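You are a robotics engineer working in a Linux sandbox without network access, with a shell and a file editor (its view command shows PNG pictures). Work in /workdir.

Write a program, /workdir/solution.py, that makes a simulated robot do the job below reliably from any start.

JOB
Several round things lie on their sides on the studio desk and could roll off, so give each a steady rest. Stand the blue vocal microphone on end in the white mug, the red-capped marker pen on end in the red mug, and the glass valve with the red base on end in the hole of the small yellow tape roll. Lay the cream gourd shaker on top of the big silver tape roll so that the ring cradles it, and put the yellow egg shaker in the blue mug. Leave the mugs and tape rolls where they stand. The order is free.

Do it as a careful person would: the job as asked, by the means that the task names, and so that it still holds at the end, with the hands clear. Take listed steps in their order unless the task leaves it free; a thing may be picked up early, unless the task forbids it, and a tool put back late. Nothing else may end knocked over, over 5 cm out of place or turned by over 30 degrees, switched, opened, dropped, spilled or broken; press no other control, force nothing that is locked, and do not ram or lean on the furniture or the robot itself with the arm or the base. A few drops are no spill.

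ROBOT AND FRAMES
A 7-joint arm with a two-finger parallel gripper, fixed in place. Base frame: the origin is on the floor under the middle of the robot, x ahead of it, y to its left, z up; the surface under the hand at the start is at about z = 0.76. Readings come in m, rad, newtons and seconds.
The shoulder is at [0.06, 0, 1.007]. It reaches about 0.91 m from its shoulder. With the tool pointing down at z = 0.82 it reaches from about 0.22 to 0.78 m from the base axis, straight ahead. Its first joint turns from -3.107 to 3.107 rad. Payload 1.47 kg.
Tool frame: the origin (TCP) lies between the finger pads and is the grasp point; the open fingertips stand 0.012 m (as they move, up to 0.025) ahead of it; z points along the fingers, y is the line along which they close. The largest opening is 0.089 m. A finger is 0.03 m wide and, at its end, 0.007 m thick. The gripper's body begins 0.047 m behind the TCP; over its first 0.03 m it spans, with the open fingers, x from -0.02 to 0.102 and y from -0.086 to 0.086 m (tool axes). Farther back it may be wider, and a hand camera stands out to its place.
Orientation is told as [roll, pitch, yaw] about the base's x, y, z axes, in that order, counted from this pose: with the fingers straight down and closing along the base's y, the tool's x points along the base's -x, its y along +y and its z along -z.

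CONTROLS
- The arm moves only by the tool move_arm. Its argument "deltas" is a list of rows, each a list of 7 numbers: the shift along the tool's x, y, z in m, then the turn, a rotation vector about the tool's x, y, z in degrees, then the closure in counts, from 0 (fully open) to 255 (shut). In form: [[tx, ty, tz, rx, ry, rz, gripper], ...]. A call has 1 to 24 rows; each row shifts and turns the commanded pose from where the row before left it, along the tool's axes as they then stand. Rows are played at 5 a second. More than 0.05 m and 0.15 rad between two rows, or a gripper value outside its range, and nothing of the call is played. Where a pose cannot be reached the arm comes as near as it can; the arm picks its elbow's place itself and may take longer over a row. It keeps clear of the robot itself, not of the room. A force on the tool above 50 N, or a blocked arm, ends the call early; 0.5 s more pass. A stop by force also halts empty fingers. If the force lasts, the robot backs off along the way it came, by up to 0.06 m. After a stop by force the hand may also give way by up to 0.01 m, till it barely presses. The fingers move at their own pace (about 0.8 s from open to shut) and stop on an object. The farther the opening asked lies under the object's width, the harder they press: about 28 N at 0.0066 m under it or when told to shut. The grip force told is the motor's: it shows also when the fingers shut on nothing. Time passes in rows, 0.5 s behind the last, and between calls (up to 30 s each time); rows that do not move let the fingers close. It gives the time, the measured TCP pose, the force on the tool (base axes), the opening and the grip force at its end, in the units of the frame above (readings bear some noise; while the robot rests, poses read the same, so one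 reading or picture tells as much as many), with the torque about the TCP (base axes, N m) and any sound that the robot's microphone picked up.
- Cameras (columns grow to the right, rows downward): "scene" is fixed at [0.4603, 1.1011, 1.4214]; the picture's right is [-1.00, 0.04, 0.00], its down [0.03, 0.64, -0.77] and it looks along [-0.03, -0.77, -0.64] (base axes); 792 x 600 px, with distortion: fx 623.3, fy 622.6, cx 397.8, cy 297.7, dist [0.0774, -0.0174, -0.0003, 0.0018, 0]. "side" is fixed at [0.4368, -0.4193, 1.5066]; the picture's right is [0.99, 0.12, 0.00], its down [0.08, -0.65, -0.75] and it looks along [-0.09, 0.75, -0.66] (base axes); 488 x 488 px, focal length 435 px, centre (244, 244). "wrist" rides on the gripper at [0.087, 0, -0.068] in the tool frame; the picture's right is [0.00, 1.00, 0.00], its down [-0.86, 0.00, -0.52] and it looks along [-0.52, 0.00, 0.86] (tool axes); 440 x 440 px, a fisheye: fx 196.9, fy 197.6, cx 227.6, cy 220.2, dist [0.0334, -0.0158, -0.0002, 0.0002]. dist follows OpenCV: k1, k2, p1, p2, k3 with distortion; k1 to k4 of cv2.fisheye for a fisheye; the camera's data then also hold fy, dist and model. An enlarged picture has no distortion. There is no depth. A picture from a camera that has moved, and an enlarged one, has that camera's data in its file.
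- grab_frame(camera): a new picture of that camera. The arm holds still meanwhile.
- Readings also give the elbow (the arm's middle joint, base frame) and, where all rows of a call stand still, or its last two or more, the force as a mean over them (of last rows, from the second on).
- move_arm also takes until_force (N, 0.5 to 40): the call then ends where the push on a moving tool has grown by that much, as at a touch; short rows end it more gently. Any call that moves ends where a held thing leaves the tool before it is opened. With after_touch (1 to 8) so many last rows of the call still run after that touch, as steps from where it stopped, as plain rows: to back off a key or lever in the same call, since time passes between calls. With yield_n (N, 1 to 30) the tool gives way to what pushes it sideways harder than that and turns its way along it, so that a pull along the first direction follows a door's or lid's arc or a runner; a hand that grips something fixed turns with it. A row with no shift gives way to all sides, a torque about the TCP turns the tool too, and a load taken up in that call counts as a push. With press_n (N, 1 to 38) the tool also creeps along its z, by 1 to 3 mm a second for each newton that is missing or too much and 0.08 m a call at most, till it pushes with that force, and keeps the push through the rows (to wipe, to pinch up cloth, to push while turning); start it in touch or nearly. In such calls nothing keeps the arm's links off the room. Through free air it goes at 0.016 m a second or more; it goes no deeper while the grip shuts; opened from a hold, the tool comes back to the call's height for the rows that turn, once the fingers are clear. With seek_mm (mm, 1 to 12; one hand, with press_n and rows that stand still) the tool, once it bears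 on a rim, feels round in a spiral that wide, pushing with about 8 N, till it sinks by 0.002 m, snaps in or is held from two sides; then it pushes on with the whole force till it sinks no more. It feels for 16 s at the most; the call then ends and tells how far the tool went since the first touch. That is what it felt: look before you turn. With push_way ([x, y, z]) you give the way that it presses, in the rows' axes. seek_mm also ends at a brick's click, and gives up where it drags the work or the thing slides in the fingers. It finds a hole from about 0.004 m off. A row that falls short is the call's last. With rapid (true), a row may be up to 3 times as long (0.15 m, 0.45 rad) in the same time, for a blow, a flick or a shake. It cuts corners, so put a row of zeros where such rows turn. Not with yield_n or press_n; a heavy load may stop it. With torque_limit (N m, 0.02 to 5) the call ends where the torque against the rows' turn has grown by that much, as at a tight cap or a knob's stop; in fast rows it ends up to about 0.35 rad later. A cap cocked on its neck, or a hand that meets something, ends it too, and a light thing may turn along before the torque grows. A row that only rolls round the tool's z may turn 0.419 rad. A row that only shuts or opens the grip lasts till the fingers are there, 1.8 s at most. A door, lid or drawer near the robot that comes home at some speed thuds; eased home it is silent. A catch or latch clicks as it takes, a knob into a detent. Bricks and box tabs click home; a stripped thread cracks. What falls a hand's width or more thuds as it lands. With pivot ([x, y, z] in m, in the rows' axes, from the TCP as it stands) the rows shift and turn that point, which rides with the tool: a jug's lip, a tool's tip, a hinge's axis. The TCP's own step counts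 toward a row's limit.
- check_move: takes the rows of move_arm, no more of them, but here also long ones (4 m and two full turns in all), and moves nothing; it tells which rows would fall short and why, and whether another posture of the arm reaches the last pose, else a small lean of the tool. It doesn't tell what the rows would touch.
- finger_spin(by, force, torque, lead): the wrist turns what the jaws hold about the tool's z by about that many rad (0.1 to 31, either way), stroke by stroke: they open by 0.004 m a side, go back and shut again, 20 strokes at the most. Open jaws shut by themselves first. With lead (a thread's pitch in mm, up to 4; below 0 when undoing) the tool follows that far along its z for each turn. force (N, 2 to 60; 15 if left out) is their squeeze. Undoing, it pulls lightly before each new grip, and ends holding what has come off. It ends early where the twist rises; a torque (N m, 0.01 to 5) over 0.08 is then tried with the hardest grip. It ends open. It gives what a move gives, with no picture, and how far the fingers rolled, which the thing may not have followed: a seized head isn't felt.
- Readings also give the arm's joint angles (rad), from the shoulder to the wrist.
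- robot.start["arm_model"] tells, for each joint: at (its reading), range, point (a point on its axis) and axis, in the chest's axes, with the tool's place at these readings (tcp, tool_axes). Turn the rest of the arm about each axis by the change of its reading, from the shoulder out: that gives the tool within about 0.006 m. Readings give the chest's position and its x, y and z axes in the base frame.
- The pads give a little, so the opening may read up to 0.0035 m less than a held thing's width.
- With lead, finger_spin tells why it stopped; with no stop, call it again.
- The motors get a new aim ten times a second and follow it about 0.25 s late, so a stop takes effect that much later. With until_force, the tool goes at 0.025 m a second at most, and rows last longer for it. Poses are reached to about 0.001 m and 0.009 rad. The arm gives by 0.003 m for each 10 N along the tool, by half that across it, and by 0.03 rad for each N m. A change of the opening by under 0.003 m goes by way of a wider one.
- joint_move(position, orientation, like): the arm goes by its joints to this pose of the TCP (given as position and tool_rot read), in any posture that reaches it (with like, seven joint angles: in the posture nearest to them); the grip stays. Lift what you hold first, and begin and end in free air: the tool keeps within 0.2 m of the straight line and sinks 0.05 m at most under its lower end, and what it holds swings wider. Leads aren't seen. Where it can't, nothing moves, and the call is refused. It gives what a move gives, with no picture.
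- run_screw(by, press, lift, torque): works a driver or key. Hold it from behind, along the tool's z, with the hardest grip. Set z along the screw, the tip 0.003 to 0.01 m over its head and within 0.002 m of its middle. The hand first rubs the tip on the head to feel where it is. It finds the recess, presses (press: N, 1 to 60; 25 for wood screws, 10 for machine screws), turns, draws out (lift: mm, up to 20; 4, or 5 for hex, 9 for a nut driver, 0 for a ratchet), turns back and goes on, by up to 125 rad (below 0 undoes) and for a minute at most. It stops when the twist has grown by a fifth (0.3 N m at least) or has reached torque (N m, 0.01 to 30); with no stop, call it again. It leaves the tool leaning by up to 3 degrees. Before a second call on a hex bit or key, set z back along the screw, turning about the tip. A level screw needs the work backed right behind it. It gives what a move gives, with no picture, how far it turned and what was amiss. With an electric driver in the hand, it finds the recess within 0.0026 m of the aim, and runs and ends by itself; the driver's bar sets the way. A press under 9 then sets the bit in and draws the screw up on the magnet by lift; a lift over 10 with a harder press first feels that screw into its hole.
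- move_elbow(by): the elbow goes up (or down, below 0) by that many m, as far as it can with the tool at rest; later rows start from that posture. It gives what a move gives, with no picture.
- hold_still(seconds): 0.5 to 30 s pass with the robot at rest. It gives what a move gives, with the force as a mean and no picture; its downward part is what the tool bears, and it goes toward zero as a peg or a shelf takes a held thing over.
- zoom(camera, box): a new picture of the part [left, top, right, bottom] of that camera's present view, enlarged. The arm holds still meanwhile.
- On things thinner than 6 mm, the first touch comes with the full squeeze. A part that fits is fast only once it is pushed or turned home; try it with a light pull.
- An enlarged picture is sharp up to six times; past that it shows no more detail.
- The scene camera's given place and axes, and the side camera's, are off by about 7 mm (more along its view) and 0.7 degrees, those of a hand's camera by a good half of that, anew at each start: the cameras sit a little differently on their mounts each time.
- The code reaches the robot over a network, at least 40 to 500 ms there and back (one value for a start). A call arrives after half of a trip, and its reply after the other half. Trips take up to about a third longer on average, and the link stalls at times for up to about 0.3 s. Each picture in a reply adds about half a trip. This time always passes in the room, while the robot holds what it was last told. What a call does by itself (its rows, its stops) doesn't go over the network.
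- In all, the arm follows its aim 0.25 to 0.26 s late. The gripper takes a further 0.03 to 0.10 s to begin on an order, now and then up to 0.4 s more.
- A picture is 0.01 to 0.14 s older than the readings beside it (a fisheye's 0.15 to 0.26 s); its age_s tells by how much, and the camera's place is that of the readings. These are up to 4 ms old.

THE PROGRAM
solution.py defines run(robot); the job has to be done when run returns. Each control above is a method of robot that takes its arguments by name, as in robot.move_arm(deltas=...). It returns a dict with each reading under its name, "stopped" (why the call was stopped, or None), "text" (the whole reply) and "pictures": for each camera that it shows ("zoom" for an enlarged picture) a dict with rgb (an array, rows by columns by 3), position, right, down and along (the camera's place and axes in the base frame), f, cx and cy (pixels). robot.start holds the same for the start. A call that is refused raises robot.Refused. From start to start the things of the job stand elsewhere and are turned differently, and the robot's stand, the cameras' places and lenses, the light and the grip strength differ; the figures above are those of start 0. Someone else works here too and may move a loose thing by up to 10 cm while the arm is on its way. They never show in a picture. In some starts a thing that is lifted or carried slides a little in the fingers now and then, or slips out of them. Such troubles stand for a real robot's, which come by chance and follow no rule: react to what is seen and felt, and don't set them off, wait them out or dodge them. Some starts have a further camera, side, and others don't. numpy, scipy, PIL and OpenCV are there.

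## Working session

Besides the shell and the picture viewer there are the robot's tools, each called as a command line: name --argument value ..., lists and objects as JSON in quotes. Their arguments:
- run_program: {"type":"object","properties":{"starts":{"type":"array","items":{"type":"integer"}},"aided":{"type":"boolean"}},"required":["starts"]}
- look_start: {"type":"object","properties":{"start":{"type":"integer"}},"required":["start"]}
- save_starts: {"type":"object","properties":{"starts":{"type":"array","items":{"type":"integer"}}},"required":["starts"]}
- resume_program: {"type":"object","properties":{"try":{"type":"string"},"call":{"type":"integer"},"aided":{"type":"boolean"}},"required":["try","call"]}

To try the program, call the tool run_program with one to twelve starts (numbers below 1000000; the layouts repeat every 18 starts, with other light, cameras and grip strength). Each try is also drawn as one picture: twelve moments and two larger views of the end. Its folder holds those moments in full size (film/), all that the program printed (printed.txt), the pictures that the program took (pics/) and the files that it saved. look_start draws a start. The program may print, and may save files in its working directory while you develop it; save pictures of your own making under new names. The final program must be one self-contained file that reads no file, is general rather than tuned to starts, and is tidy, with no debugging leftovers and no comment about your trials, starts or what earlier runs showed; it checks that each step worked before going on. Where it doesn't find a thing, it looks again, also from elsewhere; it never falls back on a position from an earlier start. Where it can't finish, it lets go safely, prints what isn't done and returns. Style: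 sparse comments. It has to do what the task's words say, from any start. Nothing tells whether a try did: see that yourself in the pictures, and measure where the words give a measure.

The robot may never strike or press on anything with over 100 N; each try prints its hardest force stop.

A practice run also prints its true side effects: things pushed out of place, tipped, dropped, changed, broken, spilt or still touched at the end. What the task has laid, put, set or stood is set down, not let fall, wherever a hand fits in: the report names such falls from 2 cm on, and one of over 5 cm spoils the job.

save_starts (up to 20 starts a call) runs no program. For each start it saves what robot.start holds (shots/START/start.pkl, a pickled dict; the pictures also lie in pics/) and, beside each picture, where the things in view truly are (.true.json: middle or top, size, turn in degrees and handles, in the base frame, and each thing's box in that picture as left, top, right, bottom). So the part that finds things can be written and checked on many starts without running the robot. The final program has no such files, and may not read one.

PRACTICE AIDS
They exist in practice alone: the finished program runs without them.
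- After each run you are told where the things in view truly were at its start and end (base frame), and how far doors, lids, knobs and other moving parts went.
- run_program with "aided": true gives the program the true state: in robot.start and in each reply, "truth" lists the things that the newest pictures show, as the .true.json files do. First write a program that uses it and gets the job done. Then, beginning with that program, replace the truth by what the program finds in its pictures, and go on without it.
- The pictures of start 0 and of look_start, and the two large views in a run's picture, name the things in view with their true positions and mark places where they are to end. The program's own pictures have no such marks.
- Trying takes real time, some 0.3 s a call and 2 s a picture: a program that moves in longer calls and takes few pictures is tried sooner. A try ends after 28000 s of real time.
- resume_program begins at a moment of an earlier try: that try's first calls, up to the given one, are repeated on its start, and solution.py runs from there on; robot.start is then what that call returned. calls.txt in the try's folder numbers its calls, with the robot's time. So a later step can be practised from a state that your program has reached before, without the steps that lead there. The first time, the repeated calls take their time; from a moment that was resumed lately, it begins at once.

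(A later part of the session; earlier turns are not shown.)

```bash
cd /workdir; cat src/d_room.py src/e_body.py src/f_plan.py
```

```text
# ---------------------------------------------------------------- the desk and what stands on it

# The gooseneck lamp and the end of the desk that it is clamped to, measured from the foot of its neck.
LAMP_FOOT = np.array([[0.042, -0.018], [0.042, 0.02], [-0.03, 0.02], [-0.03, -0.018]])
DESK_END = np.array([[0.74, 0.112], [0.042, 0.112], [-0.024, -0.019], [-0.075, -0.144], [-0.2, -0.52],
                     [0.74, -0.52]])
LAMP_NECK = np.array([[0.03, 0, 0.015], [0, 0, 0.02], [0.011, -0.003, 0.16], [0.034, -0.01, 0.23],
                      [0.075, -0.022, 0.305], [0.115, -0.033, 0.335], [0.15, -0.043, 0.32], [0.151, -0.043, 0.29]])
CELL = 0.005
MAP_LOW, MAP_HIGH = np.array([-0.4, -1.0]), np.array([1.3, 1.2])
CLUTTER_HEIGHT = 0.055


def wood_map(pictures):
    """The desk's plane from above: 1 where the pictures show wood, -1 where not, 0 where they don't tell."""
    xy = grid(MAP_LOW, MAP_HIGH, CELL)
    points = np.concatenate([xy, np.full(xy.shape[:2] + (1,), DESK)], -1)
    total, count = np.zeros(xy.shape[:2]), np.zeros(xy.shape[:2])
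    for picture in pictures:
        uv = picture.project(points)
        seen = picture.shows(points, uv)
        brightest = cv2.remap(picture.rgb.min(-1), uv.astype(np.float32), None, cv2.INTER_LINEAR)
        weight = seen * ramp(brightest, 225, 190)
        total += weight * (2 * picture.colour(uv, WOOD) - 1)
        count += weight
    return (total / np.maximum(count, 0.5)).astype(np.float32)


def find_lamp(wood):
    """The place and the axes of the gooseneck lamp, or None."""
    def best_fit(stride, yaws):
        cell, chart = stride * CELL, cv2.blur(wood, (stride, stride))[::stride, ::stride]
        half = int(0.9 / cell)
        offsets = cell * grid([-half] * 2, [half + 1] * 2, 1)
        fits = []
        for yaw in yaws:
            axes = turn(yaw * UP)[:2, :2]
            top, foot = (cv2.fillPoly(np.zeros(offsets.shape[:2], np.float32), [np.round(
                16 * (outline @ axes.T / cell + half))[:, ::-1].astype(np.int32)], 1, shift=4)
                for outline in (DESK_END, LAMP_FOOT))
            edge, beyond = (cv2.blur(top, (int(size / cell) | 1,) * 2) for size in (0.07, 0.4))
            pattern = (top - edge - 0.3 * beyond * (1 - top)) * (offsets @ axes[:, 1] > -0.35) * (1 - foot)
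            pattern -= 0.8 * foot * top
            scores = cv2.filter2D(chart, -1, pattern / np.abs(pattern).sum(), borderType=cv2.BORDER_CONSTANT)
            place = MAP_LOW + cell * np.array(np.unravel_index(np.argmax(scores), scores.shape))
            fits.append((scores.max(), yaw, *place))
        return max(fits)

    _, yaw, _, _ = best_fit(3, np.radians(np.arange(0, 360, 3)))
    score, yaw, x, y = best_fit(1, yaw + np.radians(np.arange(-3, 3.1, 0.75)))
    return (np.array([x, y, DESK]), turn(yaw * UP)) if score > 0.35 else None


def find_handle(mug, pictures):
    """The direction in which a mug's handle points."""
    ways = heading(np.radians(np.arange(0, 360, 5)))
    curve = np.array([[0.052, 0.078], [0.064, 0.073], [0.072, 0.058], [0.07, 0.042], [0.06, 0.028]])
    points = mug.centre + curve[:, :1] * ways[:, None] + curve[:, 1:] * UP
    colour = COLOURS.index(mug.name.split()[0])
    scores = np.zeros(len(ways))
    for picture in pictures:
        uv = picture.project(points)
        scores += np.mean((picture.colour(uv, colour) - 0.3) * picture.shows(points, uv), 1)
    return ways[np.argmax(scores - (np.roll(scores, 5) + np.roll(scores, -5)) / 2)]


def segment_distance(points, a, b):
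    t = np.clip(dot(points - a, b - a) / dot(b - a, b - a), 0, 1)
    return norm(points - a - t[..., None] * (b - a))


def box_distance(across, along):
    return np.hypot(np.maximum(across, 0), np.maximum(along, 0)) + np.minimum(np.maximum(across, along), 0)


def thing_distance(points, thing):
    shape = thing.shape
    s = dot(points - thing.centre, thing.axis)
    r = norm(points - thing.point(s))
    along = np.maximum(shape.foot - s, s - shape.top)
    if shape.hollow:
        return box_distance(np.maximum(shape.bore - r, r - shape.radius), along)
    return box_distance(r - shape.radius_at(np.clip(s, shape.foot + 0.001, shape.top - 0.001)), along)


class Room:
    """What is known of the desk top."""

    def __init__(self):
        self.things, self.handles = {}, {}
        self.lamp = self.clutter = self.inland = None

    def map_clutter(self, wood):
        """Notes the desk's extent, and whatever else than the job's things covers it."""
        def disc(size):
            return cv2.getStructuringElement(cv2.MORPH_ELLIPSE, (size, size))

        solid = cv2.morphologyEx((wood > 0.2).astype(np.uint8), cv2.MORPH_OPEN, disc(7))
        outlines, _ = cv2.findContours(solid, cv2.RETR_EXTERNAL, cv2.CHAIN_APPROX_SIMPLE)
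        top = cv2.fillPoly(np.zeros_like(solid), [cv2.convexHull(max(outlines, key=cv2.contourArea))], 1)
        covered = (wood < -0.4) & (cv2.erode(top, disc(5)) > 0)
        xy = grid(MAP_LOW, MAP_HIGH, CELL)
        for thing in self.things.values():
            shape = thing.shape
            points = np.concatenate([xy, np.full(xy.shape[:2] + (1,), thing.centre[2])], -1)
            covered &= (norm(points - thing.centre) > shape.radius + 0.012 if shape.hollow
                        else thing_distance(points, thing) > 0.008)
        covered = cv2.morphologyEx(covered.astype(np.uint8), cv2.MORPH_CLOSE, disc(3))
        covered = cv2.morphologyEx(covered, cv2.MORPH_OPEN, disc(7))
        self.clutter = CELL * (cv2.distanceTransform(1 - covered, cv2.DIST_L2, 5) - 0.5)
        self.inland = CELL * cv2.distanceTransform(top, cv2.DIST_L2, 5)

    @staticmethod
    def look_up(chart, points):
        i, j = np.moveaxis(np.clip(np.round((points[..., :2] - MAP_LOW) / CELL), 0,
                                   np.array(chart.shape) - 1).astype(int), -1, 0)
        return chart[i, j]

    def distance(self, points, skip=()):
        """From each point to the nearest obstacle, other than the desk top and the things named in `skip`."""
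        gaps = [box_distance(norm(level(points) - SHOULDER) - 0.09, points[..., 2] - 1.07)]
        for name, thing in self.things.items():
            if name in skip:
                continue
            gaps.append(thing_distance(points, thing))
            if name in self.handles:
                grip = thing.centre + 0.056 * self.handles[name]
                gaps.append(segment_distance(points, grip + 0.035 * UP, grip + 0.065 * UP) - 0.021)
        if self.clutter is not None:
            gaps.append(box_distance(self.look_up(self.clutter, points), points[..., 2] - DESK - CLUTTER_HEIGHT))
        if self.lamp is not None:
            local = (points - self.lamp[0]) @ self.lamp[1]
            gaps += [segment_distance(local, a, b) - 0.022 - 0.04 * b[2] for a, b in zip(LAMP_NECK, LAMP_NECK[1:])]
            gaps.append(local @ [0.93, -0.37, 0] + 0.13)   # the loudspeaker stands behind the desk
        return np.min(gaps, 0)

    def hides(self, eye, points, name):
        """Which of the points lie behind other things than the named one."""
        hidden = np.zeros(len(points), bool)
        ray = points - eye
        for thing in self.things.values():
            shape = thing.shape
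            if thing.name == name:
                continue
            if shape.hollow:
                start = level(eye - thing.centre)
                a, b = dot(level(ray), ray) + 1e-12, ray @ start
                root = b * b - a * (start @ start - shape.radius ** 2)
                t = (-b - np.sqrt(np.abs(root))) / a
                hidden |= (root > 0) & (t > 0) & (t < 1) & (eye[2] + t * ray[:, 2] < DESK + shape.top)
            else:
                radius = shape.radius_at(0.0)
                hidden |= rod_hides(thing.point(shape.foot + radius), thing.point(shape.top - radius), radius, eye, ray)
        return hidden


def rod_hides(a, b, radius, eye, ray):
    """Which of the rays from the eye pass through a rod with round ends."""
    across = (b - a) - (ray @ (b - a) / dot(ray, ray))[:, None] * ray
    nearest = a - eye + np.clip(across @ (eye - a) / (dot(across, across) + 1e-12), 0, 1)[:, None] * (b - a)
    t = dot(nearest, ray) / dot(ray, ray)
    return (t > 0) & (t < 1) & (norm(nearest - t[:, None] * ray) < radius)


# ---------------------------------------------------------------- the robot's body

WIDEST = 0.0887
PAD_HALF, PAD_LENGTH = 0.015, 0.038
CAMERA = np.array([0.087, 0.0, -0.068])
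HAND_BALLS = np.array(
    [[0, y, -0.067, 0.02] for y in (-0.03, 0, 0.03)] + [[0, y, -0.095, 0.027] for y in (-0.024, 0.024)]
    + [[0, y, -0.13, 0.036] for y in (-0.014, 0.014)] + [[0, 0, z, 0.041] for z in (-0.17, -0.21, -0.25)]
    + [[-0.039, 0, z, 0.021] for z in (-0.092, -0.108)] + [[0, -0.042, -0.162, 0.015]]
    + [[0.06, 0, -0.105, 0.012], [0.09, 0, -0.078, 0.022]])


def fingertip(width):
    """How far the fingertips stand ahead of the TCP at this opening."""
    return np.sqrt(0.055 ** 2 - (width / 2 - 0.009) ** 2) - 0.03


def finger_balls(width):
    one = np.array([[x, 0.0038, -d, 0.0038] for x in (-0.0122, 0, 0.0122) for d in (0.0038, 0.014, 0.025, 0.036)]
                   + [[0, 0.0075, -d, 0.007] for d in (0.015, 0.027, 0.038)]
                   + [[0, 0.009, -0.046, 0.009], [0, 0.019, -0.056, 0.01], [0, 0.031, -0.072, 0.011]])
    one += [0, width / 2, fingertip(width), 0]
    return np.vstack([one, one * [1, -1, 1, 1]])


def thing_balls(thing):
    shape = thing.shape
    inset = min(shape.radius, 0.012)
    s = np.linspace(shape.foot + inset, shape.top - inset, 10)
    return np.column_stack([thing.point(s), shape.radius_at(s)])


def hand_hides(p, R, width, eye, points):
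    """Which of the points the hand covers for this eye."""
    tip, y = fingertip(width), width / 2
    boxes = [((-0.021, -0.052, -0.1), (0.021, 0.052, -0.045)), ((-0.057, -0.052, -0.3), (0.04, 0.052, -0.08))]
    for side in (1, -1):
        boxes += [((-0.017, side * y, tip - 0.05), (0.017, side * (y + 0.016), tip + 0.001)),
                  ((-0.014, side * (y - 0.003), tip - 0.09), (0.014, side * (y + 0.042), tip - 0.04))]
    eye, points = (eye - p) @ R, (points - p) @ R
    if norm(eye) > 0.2:
        boxes.append(((0.04, -0.015, -0.12), (0.11, 0.015, -0.06)))
    hidden = np.zeros(len(points), bool)
    for box in np.array(boxes):
        t = (box[:, None] - eye) / (points - eye + 1e-12)
        first, last = t.min(0).max(-1), t.max(0).min(-1)
        hidden |= (first < last) & (first > 0) & (first < 1)
    return hidden


class Chain:
    """The arm's kinematics, for many postures at once."""

    def __init__(self, start):
        model, chest = start["arm_model"], np.array(start["chest position"])
        self.at, self.axes = np.array(model["at"]), unit(model["axis"])
        self.low, self.high = np.array(model["range"]).T + [[0.08], [-0.08]]
        self.low[3] = 0.6   # short of a straight elbow
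        self.points, self.tcp = model["point"] + chest, model["tcp"] + chest
        self.tool = Rotation.from_matrix(np.transpose(model["tool_axes"])).as_matrix()
        self.skews = np.cross(np.eye(3), self.axes[:, None])

    def forward(self, q):
        """The TCP, the tool's axes, and a point and the axis of each joint."""
        R, shift = np.tile(np.eye(3), (len(q), 1, 1)), 0
        points, axes = np.empty((2, len(q), 7, 3))
        for i, (angle, skew) in enumerate(zip((q - self.at).T[..., None, None], self.skews)):
            points[:, i], axes[:, i] = R @ self.points[i] + shift, R @ self.axes[i]
            R = R @ (np.eye(3) + np.sin(angle) * skew + (1 - np.cos(angle)) * (skew @ skew))
            shift = points[:, i] - R @ self.points[i]
        return R @ self.tcp + shift, R @ self.tool, points, axes

    def inverse(self, p, R, near=None):
        """Postures with the elbow up that reach the poses, and which of them do."""
        if near is None:
            wrist = p - 0.25 * R[:, :, 2]
            q = np.tile([0, 0.2, 0, 1.6, 0, 1.3, 0.0], (len(p), 1))
            q[:, 0] = np.arctan2(wrist[:, 1], wrist[:, 0] - 0.06)
            seeded = self.forward(q)[1]
            q[:, 6] = np.arctan2(dot(R[:, :, 0], seeded[:, :, 1]) - dot(R[:, :, 1], seeded[:, :, 0]),
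                                 dot(R[:, :, 0], seeded[:, :, 0]) + dot(R[:, :, 1], seeded[:, :, 1]))
        else:
            q = np.array(near)
        for _ in range(30 if near is None else 10):
            tcp, tool, points, axes = self.forward(q)
            miss = np.hstack([p - tcp, 0.3 * Rotation.from_matrix(R @ tool.swapaxes(1, 2)).as_rotvec()])
            columns = np.concatenate([np.cross(axes, tcp[:, None] - points), 0.3 * axes], 2)
            rows = columns.swapaxes(1, 2)
            drift = (-0.15 * q * np.eye(7)[2] * (near is None))[..., None]
            step = (drift + columns @ np.linalg.solve(rows @ columns + 2e-4 * np.eye(6),
                                                      miss[..., None] - rows @ drift))[..., 0]
            q = q + step / np.maximum(1, np.abs(step).max(1, keepdims=True) / 0.3)
            q[:, :6] = np.clip(q[:, :6], self.low[:6], self.high[:6])
        if near is None:
            q[:, 6] = (q[:, 6] + np.pi) % (2 * np.pi) - np.pi
        return q, (norm(miss) < 0.002) & (q[:, 6] > self.low[6]) & (q[:, 6] < self.high[6]) & (q[:, 5] < 2.65)

    @staticmethod
    def strain(q):
        """A cost for postures that leave the arm little freedom."""
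        return (2 * ramp(q[:, 3], 1.0, 0.6) ** 2 + ramp(q[:, 3], 2.7, 3.1) + 2 * ramp(np.abs(q[:, 6]), 2.5, 3.0)
                + ramp(q[:, 5], 0.45, 0.0) + ramp(q[:, 5], 2.3, 2.7) + ramp(np.abs(q[:, 4]), 1.6, 2.6)
                + ramp(np.abs(q[:, 2]), 0.3, 1.3))

    def balls(self, q, riding):
        """Centres and radii of balls that fill the forearm and the wrist, followed by those riding on the tool."""
        tcp, tool, points, axes = self.forward(q)
        wrist = points[:, 5]
        arm = [wrist + side * axes[:, 5] for side in (-0.035, 0.035)] + [(wrist + tcp - 0.24 * tool[:, :, 2]) / 2]
        arm += [wrist - back * axes[:, 4] for back in (0.07, 0.14, 0.21, 0.28)] + [points[:, 3]]
        centres = np.concatenate([np.stack(arm, 1), tcp[:, None] + riding[:, :3] @ tool.swapaxes(1, 2)], 1)
        return centres, np.concatenate([np.full(len(arm), 0.055), riding[:, 3]])


# ---------------------------------------------------------------- planning

@dataclass
class Task:
    target: str
    grips: dict       # places along the thing to take it by, with their costs
    pitches: dict     # leans of the hand toward the thing's nearer end, in degrees, with their costs
    depth: float      # how far the fingers reach past its axis
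    contact: float    # the least length of contact with a pad
    floor: float      # the height of its middle when it rests in the target
    stands: bool


TASKS = {
    "egg": Task("blue mug", {-0.004: 0}, {0: 0, 15: 1, -15: 1, 30: 2, -30: 2}, 0.008, 0.02, 0.096, False),
    "gourd": Task("silver roll", {0.001: 0, -0.001: 0, 0.015: 0.6, -0.015: 0.6, 0.028: 1.5, -0.028: 1.5},
                  {0: 0, 10: 0.2, 20: 0.5, 30: 1, 40: 1.7, 50: 2.5, 60: 3.3}, 0.015, 0.022, 0.08, False),
    "pen": Task("red mug", {0.046: 0, 0.053: 0.5, -0.046: 2, -0.053: 2.5, 0.0: 5},
                {30: 0, 40: 0, 20: 0.3, 50: 0.6, 10: 1, 0: 2}, 0.007, 0.011, 0.075, True),
    "microphone": Task("white mug", {0.022: 0, 0.01: 0.5},
                       {30: 0, 20: 0.1, 40: 0.2, 10: 0.5, 0: 1, -10: 2, -20: 3, -30: 4}, 0.017, 0.022, 0.113, True),
    "valve": Task("yellow roll", {0.018: 0, 0.008: 0.5, 0.0: 2},
                  {40: 0, 30: 0.3, 50: 0.4, 20: 1, 10: 2, 0: 3, -20: 4}, 0.0135, 0.02, 0.048, True),
}
STANDOFF = 0.07


@dataclass
class Move:
    """A tool pose that is reached from `outer` and left toward `away` in straight lines."""
    cost: float
    p: np.ndarray
    R: np.ndarray
    outer: np.ndarray
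    away: np.ndarray
    q: np.ndarray       # the posture at `outer`
    width: float        # the opening of the empty fingers


def combinations(*choices):
    return [a.ravel() for a in np.meshgrid(*choices, indexing="ij")]


def carrying(held, axes, sides):
    """Tool axes that give the held thing these axes, and turn its upper side these ways."""
    return tool_axes(axes, sides) @ tool_axes(held.axis, np.asarray(held.side)).T


class Planner:
    def __init__(self, chain, room):
        self.chain, self.room = chain, room
        self.random = np.random.default_rng(0)

    def clearance(self, q, width, held=None, skip=(), low=False):
        """The least gap around arm, hand and held thing. With `low` the latter two may come down to the desk."""
        soft = finger_balls(width) if held is None else np.vstack([finger_balls(width), thing_balls(held)])
        centres, radii = self.chain.balls(q, np.vstack([HAND_BALLS, soft]))
        height = centres[..., 2] - DESK
        if low:
            height[:, -len(soft):] = 1
        return (np.minimum(self.room.distance(centres, skip), height) - radii).min(1)

    def moves(self, cost, p, R, outer, legs, skip, least):
        """Keeps the poses that can be reached and left. `legs` lists (shift, opening, held thing) from each pose."""
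        q, ok = self.chain.inverse(p, R)
        index = np.flatnonzero(ok)
        q, gap, ends = q[index], np.ones(len(index)), []
        cost = cost[index] + self.chain.strain(q)
        for shift, width, held in legs:
            if not len(index):
                return []
            end, ok = self.chain.inverse(p[index] + shift[index], R[index], q)
            for t in (0, 0.12, 0.3, 0.6, 1):
                gap = np.minimum(gap, self.clearance(q + t * (end - q), width, held, skip, low=True))
            cost = cost + 0.5 * self.chain.strain(end) + 2 * ramp(np.abs(end - q).max(1), 0.6, 1.2)
            ok &= gap > least
            index, q, gap, cost, ends = index[ok], q[ok], gap[ok], cost[ok], [e[ok] for e in ends + [end]]
        cost = cost + 3 * ramp(gap, 0.012, -0.004) + 0.5 * ramp(gap, 0.03, 0.012)
        return [Move(cost[k], p[i], R[i], p[i] + outer[i], p[i] + legs[-1][0][i], ends[0][k], legs[-1][1])
                for k, i in enumerate(index)]

    def grasps(self, thing, place, pitch, flip, least):
        """Ways to take a thing that all hold it alike, best first."""
        task, shape, u = TASKS[thing.name], thing.shape, thing.axis
        upright = abs(u[2]) > 0.6
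        rolls = np.arange(0, 360, 20) if upright else np.array([0, 8, -8, 16, -16, 24, -24, 32, -32])
        roll, spare = combinations(np.radians(rolls), [0.024, 0.012])
        above = turn(roll[:, None] * u) @ tool_axes(u, UP + [1e-6, 0, 0])[:, 0]
        sin, cos = np.sin(pitch), np.cos(pitch)
        R = tool_axes(-cos * above - sin * u, flip * (cos * u - sin * above))
        grip, width = thing.point(place), 2 * shape.radius_at(place)
        opening = np.minimum(width + spare, WIDEST)
        dip = np.maximum(*(np.abs(R[:, 2, 1]) * (w / 2 + 0.007) + fingertip(w) - fingertip(width)
                           for w in (width, opening)))
        room_below = (grip[2] - DESK - 0.002 - dip) / np.maximum(above[:, 2], 0.3)
        depth = np.minimum(task.depth + (0 if task.stands else PAD_HALF * abs(sin)), room_below)
        x = np.linspace(-PAD_HALF, PAD_HALF, 31)
        behind = (depth[:, None] + sin * x - PAD_HALF * abs(sin)) / cos
        touch = (behind > 0.0015) & (behind < PAD_LENGTH)
        count = np.maximum(touch.sum(1), 1)
        p = (grip - (flip * dot(touch, x) / count)[:, None] * R[:, :, 0]
             - (fingertip(width) - dot(touch, behind) / count)[:, None] * R[:, :, 2])
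        if (thing_distance(HAND_BALLS[:, :3], thing.in_tool(p[0], R[0])) - HAND_BALLS[:, 3]).min() < 0.003:
            return []
        firm = ((count - 1) * 0.001 / cos >= task.contact) & (depth > 0.5 * task.depth)
        cost = 0.7 * (spare < 0.02) + 2 * (1 - depth / depth.max()) + (0 if upright else 2 * np.abs(roll))
        found = []
        for w in np.unique(opening[firm]):
            use = firm & (opening == w)
            back = -STANDOFF * R[use, :, 2]
            lift = 0.03 * UP + (0 if upright else 0.2) * level(back)
            legs = [(back, w, None), (lift, width, None)]
            found += [replace(move, width=w) for move in
                      self.moves(cost[use], p[use], R[use], back, legs, [thing.name], least)]
        return sorted(found, key=lambda move: move.cost)

    def placings(self, held, width, least):
        """Ways to bring a held thing to rest in its target."""
        task, shape = TASKS[held.name], held.shape
        target = self.room.things[task.target]
        yaws = np.radians(np.arange(0, 360, 12))
        held = top_up(held)
        if task.stands:
            yaw, lean = combinations(yaws, np.radians([0, 8, 16] if "mug" in task.target else [0]))
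            axes = unit(UP + np.tan(lean)[:, None] * heading(yaw))
            R = carrying(replace(held, side=UP), axes, heading(yaw))
            centres = target.centre + task.floor * UP + (task.floor - 0.052) * level(axes)
            cost = 8 * lean
            rise = (target.shape.top + 0.02 - task.floor - rest_foot(held)) * axes
        elif held.name == "gourd":
            yaw, roll = combinations(yaws, np.radians([0, 45, -45]))   # it has eight flat sides
            R = turn(roll[:, None] * heading(yaw)) @ carrying(held, heading(yaw), UP)
            centres, cost = target.centre + task.floor * UP, 2 * np.abs(roll)
            rise = np.tile(0.035 * UP, (len(R), 1))
        else:
            yaw, lean = combinations(yaws, np.radians([0, 5, -5, 10, -10, 14, -14, 18, -18, 22, -22, 26, -26,
                                                       30, -30, 35, -35]))
            R = tool_axes(np.tan(lean)[:, None] * heading(yaw) - UP, heading(yaw))
            centres, cost = target.centre + (task.floor + 0.012 * np.abs(lean))[:, None] * UP, 5 * np.abs(lean)
            rise = np.tile(0.05 * UP, (len(R), 1))
        p = centres - R @ held.centre
        opening = min(WIDEST, width + 0.005 if held.name == "egg" else 2 * shape.radius + 0.02)
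        skip = [held.name] + ([task.target] if held.name == "egg" else [])
        away = rise if held.name == "egg" else -STANDOFF * R[:, :, 2]
        return self.moves(cost, p, R, rise, [(rise, width, None), (away, opening, None)], skip, least)

    def layings(self, held, width, least):
        """Ways to lay a held thing on a free part of the desk, with its top toward the robot."""
        xy = grid(MAP_LOW, MAP_HIGH, 0.03).reshape(-1, 2)
        xy = xy[np.abs(norm(xy - SHOULDER[:2]) - 0.54) < 0.13]
        k, swing = combinations(range(len(xy)), np.radians([0, 30, -30, 55, -55]))
        centres, axes = held.shape.lying(xy[k], np.arctan2(-xy[k, 1], SHOULDER[0] - xy[k, 0]) + swing)
        points = centres[:, None] + np.linspace(held.shape.foot, held.shape.top, 7)[:, None] * axes[:, None]
        gap = np.minimum(self.room.distance(points, [held.name]),
                         self.room.look_up(self.room.inland, points) - 0.03).min(1) - held.shape.radius
        cost = np.abs(swing) + 3 * ramp(gap, 0.05, 0.01) + 5 * ramp(norm(xy[k] - SHOULDER[:2]), 0.55, 0.75)
        use = np.argsort(np.where(gap > 0.01, cost, np.inf))[:min(200, np.sum(gap > 0.01))]
        if not len(use):
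            return []
        R = carrying(held, axes[use], UP)
        rise = np.tile(0.05 * UP, (len(use), 1))
        legs = [(rise, width, None), (-STANDOFF * R[:, :, 2], min(WIDEST, width + 0.02), None)]
        return self.moves(cost[use], centres[use] - R @ held.centre, R, rise, legs, [held.name], least)

    def lookouts(self, point, distance, width, name=None):
        """Poses from which the wrist camera sees a point from above: their costs, postures and tool axes."""
        outward = np.arctan2(point[1], point[0] - SHOULDER[0])
        yaw, sight, lean, side = combinations(np.radians(np.arange(-150, 151, 30)), np.radians([0, 22]),
                                              np.radians([0, 15, 30, 45]), np.radians([0, 50, -50]))
        ray = unit(np.tan(lean)[:, None] * heading(outward + side) - UP)
        R = tool_axes(ray, heading(outward + yaw)) @ turn(sight[:, None] * [0, 1, 0])
        q, ok = self.chain.inverse(point - distance * ray - R @ CAMERA, R)
        ok &= (self.clearance(q, width) > 0.035) & ((lean > 0) | (side == 0))
        ok[ok] = [not self.room.hides(point - distance * way, point[None], name)[0] for way in ray[ok]]
        return (3 * lean + self.chain.strain(q))[ok], q[ok], R[ok]

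    def pairs(self, thing, destinations, least, limit=np.inf):
        """Grasps that also allow one of the destinations, each with the cost of both, best first."""
        task, found = TASKS[thing.name], []
        for base, place, pitch, flip in sorted(
                (a + b, place, np.radians(pitch if place >= 0 else -pitch), flip)
                for place, a in task.grips.items() for pitch, b in task.pitches.items() for flip in (1, -1)):
            bound = min([limit] + [cost + 0.3 for cost, _ in found])
            if base > bound:
                break
            group = [move for move in self.grasps(thing, place, pitch, flip, least)[:3] if base + move.cost < bound]
            ends = group and destinations(thing.in_tool(group[0].p, group[0].R), 2 * thing.shape.radius_at(place),
                                          least)
            if ends:
                found += [(base + grasp.cost + min(end.cost + travel(grasp.q, end.q) for end in ends), grasp)
                          for grasp in group]
        return sorted((pair for pair in found if pair[0] < limit), key=lambda pair: pair[0])

    def route(self, start, goal, width, held=None):
        """Postures that lead from one posture to another clear of everything, or None."""
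        skip = [held.name] if held else []
        ends = np.array([start, goal])
        end_gaps = self.clearance(ends, width, held, skip)

        def passable(a, b):
            q = np.linspace(a, b, int(np.abs(b - a).max() / 0.03) + 3)
            tcp = self.chain.forward(q)[0]
            need = np.minimum(0.025, (end_gaps - 0.004 + 0.05 * norm(q[:, None] - ends)).min(1))
            return (np.all(self.clearance(q, width, held, skip) > need)
                    and segment_distance(tcp, tcp[0], tcp[-1] + 1e-6).max() < 0.12
                    and tcp[:, 2].min() > min(tcp[0, 2], tcp[-1, 2]) - 0.03)

        if passable(start, goal):
            return [goal]
        for scatter in (0.04, 0.1, 0.18):
            between = start + self.random.choice(np.linspace(0, 1, 5), 90)[:, None] * (goal - start)
            p, R = self.chain.forward(between)[:2]
            p += self.random.normal(0, scatter, p.shape) * [1, 1, 0]
            p[:, 2] += self.random.uniform(0, 0.05 + 1.6 * scatter, len(p))
            q, ok = self.chain.inverse(p, R, between)
            nodes = np.vstack([ends, q[ok & (self.clearance(q, width, held, skip) > 0.03)]])
            tcp = self.chain.forward(nodes)[0]
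            lengths = travel(nodes[:, None], nodes) + norm(tcp[:, None] - tcp) + 0.05
            checked = set()
            for _ in range(250):
                reach, before = dijkstra(lengths, indices=1, return_predecessors=True)
                if np.isinf(reach[0]):
                    break
                path = [0]
                while path[-1] != 1:
                    path.append(before[path[-1]])
                for a, b in zip(path, path[1:]):
                    if (a, b) not in checked and not passable(nodes[a], nodes[b]):
                        lengths[a, b] = lengths[b, a] = np.inf
                        break
                    checked.add((a, b))
                else:
                    return list(nodes[path[1:]])
        return None


def top_up(held):
    """The held thing with its axis toward the end that will be on top: the pen may stand on either."""
    return replace(held, axis=-held.axis) if held.name == "pen" and held.centre @ held.axis > 0 else held


def rest_foot(thing):
    """How far its lowest point lies along the axis; the valve's pins stand out from its outline."""
    return -0.048 if thing.name == "valve" else thing.shape.foot


def travel(a, b):
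    return 0.15 * norm((a - b) * [1.5, 1.5, 1, 1, 1, 1, 0.7])
```

```bash
cd /workdir; cat src/g_arm.py src/h_eyes.py src/i_job.py
```

```text
# ---------------------------------------------------------------- moving

class Arm:
    def __init__(self, robot):
        self.robot, self.chain, self.closure = robot, Chain(robot.start), 0
        self.note(robot.start)

    def note(self, reply):
        self.p = np.array(reply["position"])
        self.R = Rotation.from_euler("xyz", reply["tool_rot"]).as_matrix() @ TOOL_DOWN
        self.q, self.width = np.array(reply["joint angles"]), reply["grip_width"]

    def order(self, control, **arguments):
        try:
            reply = control(**arguments)
        except self.robot.Refused as refusal:
            return str(refusal)
        self.note(reply)
        return reply["stopped"]

    def line(self, p, R=None, step=0.03, **options):
        """Moves in a straight line; tells why, if it stopped early."""
        shift, twist = p - self.p, Rotation.from_matrix(np.eye(3) if R is None else R @ self.R.T).as_rotvec()
        count = int(max(norm(shift) / step, norm(twist) / max(3.5 * step, 0.02))) + 1
        poses = [(self.p + t * shift, turn(t * twist) @ self.R) for t in np.arange(1, count + 1) / count]
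        for first in range(0, count, 24):
            part = poses[first:first + 24]
            rows = [[*((p1 - p0) @ R0).tolist(), *Rotation.from_matrix(R0.T @ R1).as_rotvec(degrees=True).tolist(),
                     self.closure] for (p0, R0), (p1, R1) in zip([(self.p, self.R)] + part, part)]
            stopped = self.order(self.robot.move_arm, deltas=rows, **options)
            if stopped or norm(self.p - part[-1][0]) > 0.012:
                return stopped or "fell short"
        return None

    def settle(self, p, R):
        """Goes to a pose nearby, and then takes out what the arm fell short by."""
        for _ in range(3):
            stopped = self.line(p, R, step=0.015)
            if stopped or (norm(p - self.p) < 0.001 and np.abs(R - self.R).max() < 0.008):
                return stopped
        return None

    def jump(self, goal):
        """Lets the arm go to a posture by its joints."""
        p, R = (a[0] for a in self.chain.forward(goal[None])[:2])
        angles = Rotation.from_matrix(R @ TOOL_DOWN).as_euler("xyz")
        return self.order(self.robot.joint_move, position=p.tolist(), orientation=angles.tolist(), like=goal.tolist())

    def feel_in(self, way):
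        """Feels round in a small spiral until the held thing sinks into its hole."""
        self.order(self.robot.move_arm, deltas=[[0, 0, 0, 0, 0, 0, self.closure]] * 2, press_n=3, seek_mm=5,
                   push_way=(way @ self.R).tolist())

    def fingers(self, width):
        self.closure = int(np.clip((WIDEST - width) / 0.000348, 0, 255))
        self.order(self.robot.move_arm, deltas=[[0, 0, 0, 0, 0, 0, self.closure]])

    def rest(self, seconds=0.5):
        self.order(self.robot.hold_still, seconds=seconds)


# ---------------------------------------------------------------- looking

class Eyes:
    def __init__(self, arm, room):
        self.arm, self.room = arm, room
        shown = arm.robot.start["pictures"]
        self.errors = {camera: np.zeros(6) for camera in shown}
        self.fixed = [camera for camera in shown if camera != "wrist"]
        self.latest = {camera: self.develop(camera, data) for camera, data in shown.items()}

    def develop(self, camera, data):
        p, R, width = self.arm.p, self.arm.R, self.arm.width
        joints = self.arm.chain.forward(self.arm.q[None])[2][0]
        links = [joints[1], joints[3], joints[5], p - 0.2 * R[:, 2]] if camera != "wrist" else []

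        def hides(eye, points, name):
            hidden = hand_hides(p, R, width, eye, points) | self.room.hides(eye, points, name)
            for a, b in zip(links, links[1:]):
                hidden |= rod_hides(a, b, 0.06, eye, points - eye)
            return hidden

        return Picture(data, self.errors[camera], hides)

    def frame(self, camera):
        if camera == "wrist":
            self.arm.rest()   # its pictures lag behind
        self.latest[camera] = self.develop(camera, self.arm.robot.grab_frame(camera=camera)["pictures"][camera])
        return self.latest[camera]

    def close_ups(self, cameras, point, radius):
        """Enlarged pictures of the space around a point; the wrist camera must not have moved since its frame."""
        pictures = []
        for camera in cameras:
            lens = self.latest[camera]
            uv = lens.project(point)
            half = np.clip(lens.focal[0] * radius / norm(point - lens.position), lens.size[0] / 12, lens.size[1] / 3)
            if lens.covers(uv):
                uv = np.clip(uv, half, lens.size - half)
                try:
                    reply = self.arm.robot.zoom(camera=camera, box=[*(uv - half).tolist(), *(uv + half).tolist()])
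                except self.arm.robot.Refused:
                    continue
                pictures.append(self.develop(camera, reply["pictures"]["zoom"]))
        return pictures


# ---------------------------------------------------------------- keeping track of the things

RINGS = [name for name, shape in SHAPES.items() if shape.hollow]
SURE = 0.33
MOUNT_ERROR = np.array([0.004, 0.004, 0.009, 0.007, 0.007, 0.007])
AT_REST = (np.eye(3), np.array([0.01, 0.01, 0.004, 0.15, 0.15, 0.3]))
IN_FINGERS = np.array([0.01, 0.001, 0.01, 0.01, 0.2, 0.01])


def resting_poses(thing, target):
    """Centres and axes that a thing may have come to rest with in its target, after being let go as `thing`."""
    shape = thing.shape
    if not TASKS[thing.name].stands:
        x, y, yaw = combinations([-0.012, 0, 0.012], [-0.012, 0, 0.012], np.radians(np.arange(0, 360, 20)))
        height = 0.03 if thing.name == "egg" else 0.082
        return target.centre + np.column_stack([x, y, np.full(len(x), height)]), heading(yaw)
    sense = np.sign(thing.axis[2])
    if thing.name == "valve":
        return target.centre[None] + TASKS["valve"].floor * UP, UP[None]
    play = target.shape.bore - shape.radius_at(0.0)
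    slide, yaw = combinations(np.linspace(0, play, 4), np.radians(np.arange(0, 360, 15)))
    axes = unit((play + slide)[:, None] * heading(yaw) + 0.095 * UP)
    centres = target.centre + 0.009 * UP - slide[:, None] * heading(yaw) - shape.foot * axes
    upright = target.centre + level(thing.centre - target.centre) + (0.007 - shape.foot) * UP
    return np.vstack([upright, centres]), sense * np.vstack([UP, axes])


class Scout:
    """Moves the empty or laden hand about, and finds out where things are."""

    def __init__(self, robot):
        self.arm, self.room = Arm(robot), Room()
        self.eyes, self.planner = Eyes(self.arm, self.room), Planner(self.arm.chain, self.room)
        self.held, self.done = None, set()
        scene = self.eyes.latest["scene"]
        aim = scene.told + scene.told_axes[2] * (DESK - scene.told[2]) / scene.told_axes[2, 2]
        self.bearing = np.arctan2(aim[1], aim[0] - SHOULDER[0])

    def travel(self, goal):
        route = self.planner.route(self.arm.q, goal, self.arm.width, self.held)
        if route is None:
            raise Trouble("no clear way")
        for posture in route:
            expect(self.arm.jump(posture))

    def overview(self, swings, radius=0.47):
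        """Wrist pictures from high above the desk."""
        swings = np.array(swings, float)
        p = SHOULDER + radius * heading(self.bearing + 0.4 * swings) + 1.18 * UP
        q, ok = self.arm.chain.inverse(p, tool_axes(0 * p - UP, heading(self.bearing + 1.7 * swings)))
        pictures = []
        for posture in q[ok] if self.arm.q[6] * q[0, 6] > 0 else q[ok][::-1]:
            self.travel(posture)
            pictures.append(self.eyes.frame("wrist"))
        return pictures

    def inspect(self, point, distance, name=None):
        """Yields wrist pictures of a point, each from another side."""
        cost, q, R = self.planner.lookouts(point, distance, self.arm.width, name)
        for _ in range(min(len(q), 4)):
            k = np.argmin(cost + travel(self.arm.q, q))
            cost = cost + 3 * ramp(angle_between(R[:, :, 0], R[k, :, 0]), 2.2, 0)
            try:
                self.travel(q[k])
            except Trouble:
                continue
            yield self.eyes.frame("wrist")

    def find(self, name, pictures, middle=np.zeros(3), span=1.05):
        """Looks for a thing on the desk, and notes where it is if the pictures show it well enough."""
        shape, known = SHAPES[name], self.room.things.get(name)

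        def free(centres):
            gaps = [norm(level(centres - other.centre)) - other.shape.radius if other.shape.hollow
                    else thing_distance(level(centres) + other.centre[2] * UP, other)
                    for other in self.room.things.values() if other.name not in self.done | {name}
                    and not (self.held and other.name == self.held.name)]
            if self.room.inland is not None:
                gaps.append(self.room.look_up(self.room.inland, centres) + shape.radius * 0.5 - 0.001)
            return np.min(gaps + [np.ones(len(centres))], 0) > 0.5 * shape.radius

        found = search(name, pictures, middle, span, free)[:1]
        if known is not None and abs(known.centre[2] - DESK - shape.rest) < 0.003:
            stayed = fit(known, pictures, 0.004)
            if not found or stayed.score > found[0].score - 0.05:
                found = [stayed]
        if found and found[0].score > SURE:
            self.room.things[name] = found[0]
            if "mug" in name and (known is None or norm(known.centre - found[0].centre) > 0.008):
                self.room.handles[name] = find_handle(found[0], pictures)
            return True
        return False

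    def refresh(self, pictures):
        """Notices things that someone has moved."""
        for name, thing in list(self.room.things.items()):
            if name in self.done or (self.held and name == self.held.name):
                continue
            seen = sum(colour_score(name, thing.centre[None], thing.axis[None], picture)[2][0] for picture in pictures)
            if seen > 0.5 and match(thing, pictures) < 0.25:
                self.find(name, pictures, thing.centre, 0.13)

    def tune_cameras(self, views):
        """Corrects all camera mounts by the rings in these wrist pictures and in the fixed cameras' latest."""
        rings = [self.room.things[name] for name in RINGS if name in self.room.things]
        sightings = [(view, fit(ring, [view], 0.006)) for view in views for ring in rings]
        for camera in self.eyes.fixed:
            picture = self.eyes.latest[camera]
            sightings += [(picture, seen) for ring in rings
                          for seen in search(ring.name, [picture], ring.centre, 0.05)[:1]]
        sightings = [(picture, ring) for picture, ring in sightings if ring.score > 0.3]
        if sightings:
            spreads = [(error, MOUNT_ERROR * (0.55 if camera == "wrist" else 1))
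                       for camera, error in self.eyes.errors.items()]
            self.room.things.update(calibrate(sightings, spreads))

    def survey(self):
        expect(self.arm.line(level(self.arm.p) + max(self.arm.p[2], 1.18) * UP))
        views = self.overview([-1, 0, 1])
        for name in RINGS:
            self.find(name, views)
        self.tune_cameras(views)
        pictures = views + [self.eyes.latest[camera] for camera in self.eyes.fixed]
        for name in SHAPES:
            self.find(name, pictures)
        for name in self.room.handles:
            self.room.handles[name] = find_handle(self.room.things[name], pictures)
        wood = wood_map(pictures)
        self.room.lamp = find_lamp(wood)
        self.room.map_clutter(wood)
        if "yellow roll" in self.room.things:
            near = islice(self.inspect(self.room.things["yellow roll"].centre, 0.22, "yellow roll"), 2)
            self.tune_cameras(views + list(near))

    def seek_out(self, name):
        """Looks all over the desk for a thing, from one place after another."""
        known = self.room.things.get(name)
        for swings, radius in (([0], 0.47), ([-0.7, 0.7], 0.38), ([-1.6, 1.6], 0.45)):
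            pictures = self.overview(swings, radius) + [self.eyes.frame(camera) for camera in self.eyes.fixed]
            if self.find(name, pictures):
                return
            hints = search(name, pictures, np.zeros(3), 1.05)[:1] + ([known] if known else [])
            for hint in hints:
                if self.find(name, self.eyes.close_ups(self.eyes.errors, hint.centre, 0.13), hint.centre, 0.13):
                    return
        raise Trouble(f"the {name} is not to be seen")

    def gauge(self, pictures):
        """Measures how the held thing sits in the fingers; it may have slid or turned between the pads."""
        held, p, R = self.held, self.arm.p, self.arm.R
        pad = np.array([0, 0, fingertip(self.arm.width) - 0.012])
        along, across, twist = combinations(np.linspace(-0.03, 0.03, 13), [-0.007, 0, 0.007],
                                            np.radians(np.arange(-48, 49, 8)))
        turns = turn(twist[:, None] * [0, 1, 0])
        offsets = held.centre - pad + np.outer(along, held.axis) + np.outer(across, np.cross([0, 1, 0], held.axis))
        centres = p + (pad + np.einsum("nij,nj->ni", turns, offsets)) @ R.T
        best = fit(held.in_room(p, R), pictures, 0.004, (R, IN_FINGERS))
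        for other in best_poses(held.name, centres, turns @ held.axis @ R.T, pictures, (R, IN_FINGERS), 3)[:1]:
            if other.score > best.score + 0.06:
                best = replace(other, side=best.side)
        if best.score > 0.2:
            self.held = best.in_tool(p, R)
            self.room.things[held.name] = best

    def shows_at_rest(self, name, pictures):
        target = self.room.things[TASKS[name].target]
        found = best_poses(name, *resting_poses(self.room.things[name], target), pictures, AT_REST, 3)
        if found and found[0].score > SURE and is_at_rest(found[0], target):
            self.room.things[name] = found[0]
            return True
        return False

    def confirm(self, name):
        """Whether the thing rests where it should; looks from further sides until that is clear."""
        target = self.room.things[TASKS[name].target]
        spot = target.centre + {"egg": 0.05, "pen": 0.12, "microphone": 0.14}.get(name, TASKS[name].floor) * UP
        pictures = [self.eyes.frame("wrist")] + self.eyes.close_ups(["scene"], spot, 0.11)
        if self.shows_at_rest(name, pictures):
            return True
        for view in islice(self.inspect(spot, 0.24, name), 2):
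            if self.shows_at_rest(name, [view]) or self.shows_at_rest(
                    name, self.eyes.close_ups(self.eyes.errors, spot, 0.11)):
                return True
            if self.find(name, [view]):
                break
        return False


def is_at_rest(thing, target):
    task, offset = TASKS[thing.name], thing.centre - target.centre
    if thing.name == "valve":
        return norm(level(offset)) < 0.005 and offset[2] < task.floor + 0.005 and thing.axis[2] > 0.98
    if thing.name == "gourd":
        return norm(level(offset)) < 0.022 and abs(offset[2] - task.floor) < 0.012
    return norm(level(offset)) < target.shape.bore + 0.005 and offset[2] < task.floor + 0.012


def expect(stopped):
    if stopped:
        raise Trouble(stopped)


# ---------------------------------------------------------------- the job

class Job(Scout):
    def choose(self, name, direct):
        """The best grasp, and whether it allows to put the thing in its place."""
        thing, planner = self.room.things[name], self.planner
        options = [(planner.placings, 0.003, 7), (planner.layings, 0.003, 7),
                   (planner.placings, -0.003, np.inf), (planner.layings, -0.003, np.inf)]
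        for destinations, least, limit in options[::2] if direct else options:
            for _, grasp in planner.pairs(thing, destinations, least, limit)[:4]:
                if planner.route(self.arm.q, grasp.q, grasp.width):
                    return grasp, destinations == planner.placings
        raise Trouble(f"no way to take the {name}")

    def pick_up(self, name, direct):
        arm = self.arm
        for _ in range(4):
            planned = self.room.things[name]
            grasp, final = self.choose(name, direct)
            arm.fingers(grasp.width)
            self.travel(grasp.q)
            pictures = [self.eyes.frame("wrist"), self.eyes.frame("scene")]
            if not (self.find(name, pictures, planned.centre, 0.13) or self.find(
                    name, self.eyes.close_ups(self.eyes.errors, planned.centre, 0.13), planned.centre, 0.13)):
                self.seek_out(name)
                continue
            self.refresh(pictures)
            thing = self.room.things[name]
            swivel = np.arcsin(np.cross(planned.axis, thing.axis)[2]) * np.sign(planned.axis @ thing.axis)
            turned = angle_between(planned.axis, thing.axis) if TASKS[name].stands else abs(swivel)
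            if norm(thing.centre - planned.centre) < 0.008 and turned < (0.4 if name == "egg" else 0.12):
                break
        else:
            raise Trouble(f"the {name} does not stay put")
        change = turn(swivel * UP)
        p, outer, away = (thing.centre + change @ (point - planned.centre)
                          for point in (grasp.p, grasp.outer, grasp.away))
        R = change @ grasp.R
        expect(arm.settle(outer, R))
        touched = arm.line(p, R, step=0.005, until_force=8)
        if touched and norm(arm.p - p) > 0.004:
            arm.line(outer, R)
            raise Trouble(f"the hand touched something on its way to the {name}")
        arm.fingers(0)
        if not -0.007 < arm.width - 2 * thing.shape.radius_at(0.0) < 0.012:
            arm.fingers(grasp.width)
            arm.line(outer, R)
            raise Trouble(f"the fingers missed the {name}")
        held = thing.in_tool(arm.p, arm.R)
        self.held = replace(held, centre=held.centre * [1, 0, 1], axis=unit(held.axis * [1, 0, 1]))
        expect(arm.line(away, R, step=0.01))
        return final

    def holds(self):
        return self.held is not None and self.arm.width > self.held.shape.radius

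    def carry(self, destinations, skip=0):
        """Takes the held thing to just above the best of the destinations that it can get to."""
        for least in (0.003, -0.003):
            ends = sorted(destinations(self.held, self.arm.width, least),
                          key=lambda end: end.cost + 2 * travel(self.arm.q, end.q))
            for end in ends[:12:2]:
                if np.abs(end.q - self.arm.q).max() < 0.15:
                    return end
                if self.planner.route(self.arm.q, end.q, self.arm.width, self.held):
                    self.travel(end.q)
                    return end
        raise Trouble(f"no way to put the {self.held.name} down")

    def lower(self, end, beyond):
        """Lets the held thing down till it touches; tells how far short of its planned place that was."""
        way = unit(end.p - end.outer)
        expect(self.arm.settle(end.outer, end.R))
        if not self.arm.line(end.p - 0.013 * way, end.R, step=0.005, until_force=4):
            self.arm.line(end.p + beyond * way, end.R, step=0.0012, until_force=2.5)
        if not self.holds():
            raise Trouble(f"the {self.held.name} slipped out")
        return (end.p - self.arm.p) @ way

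    def let_go(self, end):
        arm = self.arm
        self.room.things[self.held.name], self.held = self.held.in_room(arm.p, arm.R), None
        arm.fingers(arm.width + 0.005)
        if end.width > arm.width + 0.003:
            arm.fingers(end.width)
        arm.line(arm.p + end.away - end.p, step=0.01)

    def put_in_place(self):
        arm, name = self.arm, self.held.name
        target = TASKS[name].target
        end = self.carry(self.planner.placings)
        for _ in range(5):
            self.room.things[name] = self.held.in_room(arm.p, arm.R)
            spot = (self.room.things[name].centre + self.room.things[target].centre + 0.05 * UP) / 2
            pictures = [self.eyes.frame("wrist")] + self.eyes.close_ups(
                self.eyes.fixed, spot, 0.18 if name == "microphone" else 0.13)
            self.gauge(pictures)
            if not self.find(target, pictures, self.room.things[target].centre, 0.13):
                self.find(target, [self.eyes.frame(camera) for camera in self.eyes.errors],
                          self.room.things[target].centre, 0.13)
            before, end = arm.p, self.carry(self.planner.placings)
            if norm(arm.p - before) > 0.001 or norm(end.outer - arm.p) > 0.02:
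                expect(arm.settle(end.outer, end.R))
                continue
            short = self.lower(end, 0.012 if name == "egg" else 0.03)
            if name == "valve" and 0.004 < short < 0.014:
                arm.feel_in(-UP)
                short = arm.p[2] - end.p[2]
            if short < {"valve": 0.004, "gourd": 0.01}.get(name, 0.018):
                return self.let_go(end)
            expect(arm.line(end.outer, end.R, step=0.01))
        raise Trouble(f"the {name} does not go into the {target}")

    def lay_down(self):
        end = self.carry(self.planner.layings)
        self.room.things[self.held.name] = self.held.in_room(self.arm.p, self.arm.R)
        self.gauge([self.eyes.frame("wrist")] + self.eyes.close_ups(["scene"], self.arm.p, 0.15))
        end = self.carry(self.planner.layings)
        self.lower(end, 0.02)
        self.let_go(end)

    def free_hand(self):
        """After trouble: sets down what the hand still holds, and opens it."""
        self.arm.rest(1.5)
        if self.holds():
            try:
                self.lay_down()
            except Trouble:
                if self.holds():
                    self.arm.line(self.arm.p * [1, 1, 0] + DESK * UP, step=0.003, until_force=4)
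        if self.held is not None:
            self.held = None
            self.arm.fingers(min(WIDEST, self.arm.width + 0.02))
            self.arm.line(self.arm.p + 0.05 * UP - 0.03 * self.arm.R[:, 2], step=0.005, until_force=10)

    def stow(self, name, direct):
        for needed in (TASKS[name].target, name):
            if needed not in self.room.things:
                self.seek_out(needed)
        for _ in range(3):
            if self.pick_up(name, direct):
                self.put_in_place()
                if not self.confirm(name):
                    raise Trouble(f"the {name} is not seen at rest")
                return self.done.add(name)
            self.lay_down()
            self.find(name, [self.eyes.frame("wrist"), self.eyes.frame("scene")], self.room.things[name].centre, 0.13)

    def attempt(self, name, direct):
        try:
            self.stow(name, direct)
        except Trouble as trouble:
            print(f"{name}: {trouble}")
            carried = self.held is not None or (name in self.room.things and self.room.things[name].score == 0)
            self.free_hand()
            if carried:
                self.room.things.pop(name)

    def review(self):
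        """Checks once more, with the hand clear, that all that was done still holds."""
        pictures = self.overview([0]) + [self.eyes.frame(camera) for camera in self.eyes.fixed]
        for name in sorted(self.done):
            if not self.shows_at_rest(name, pictures) and not self.confirm(name):
                self.done.remove(name)
                self.room.things.pop(name)

    def work(self):
        self.survey()
        for lap in range(4):
            for name in TASKS:
                if name not in self.done:
                    self.attempt(name, direct=lap == 0)
            self.review()
            if len(self.done) == len(TASKS):
                return


def run(robot):
    job = Job(robot)
    try:
        job.work()
    except Trouble as trouble:
        print(f"Giving up: {trouble}")
        job.free_hand()
    left = [f"the {name} is not at rest with the {task.target}" for name, task in TASKS.items() if name not in job.done]
    print("Not done: " + "; ".join(left) if left else "All five things are at rest.")
```

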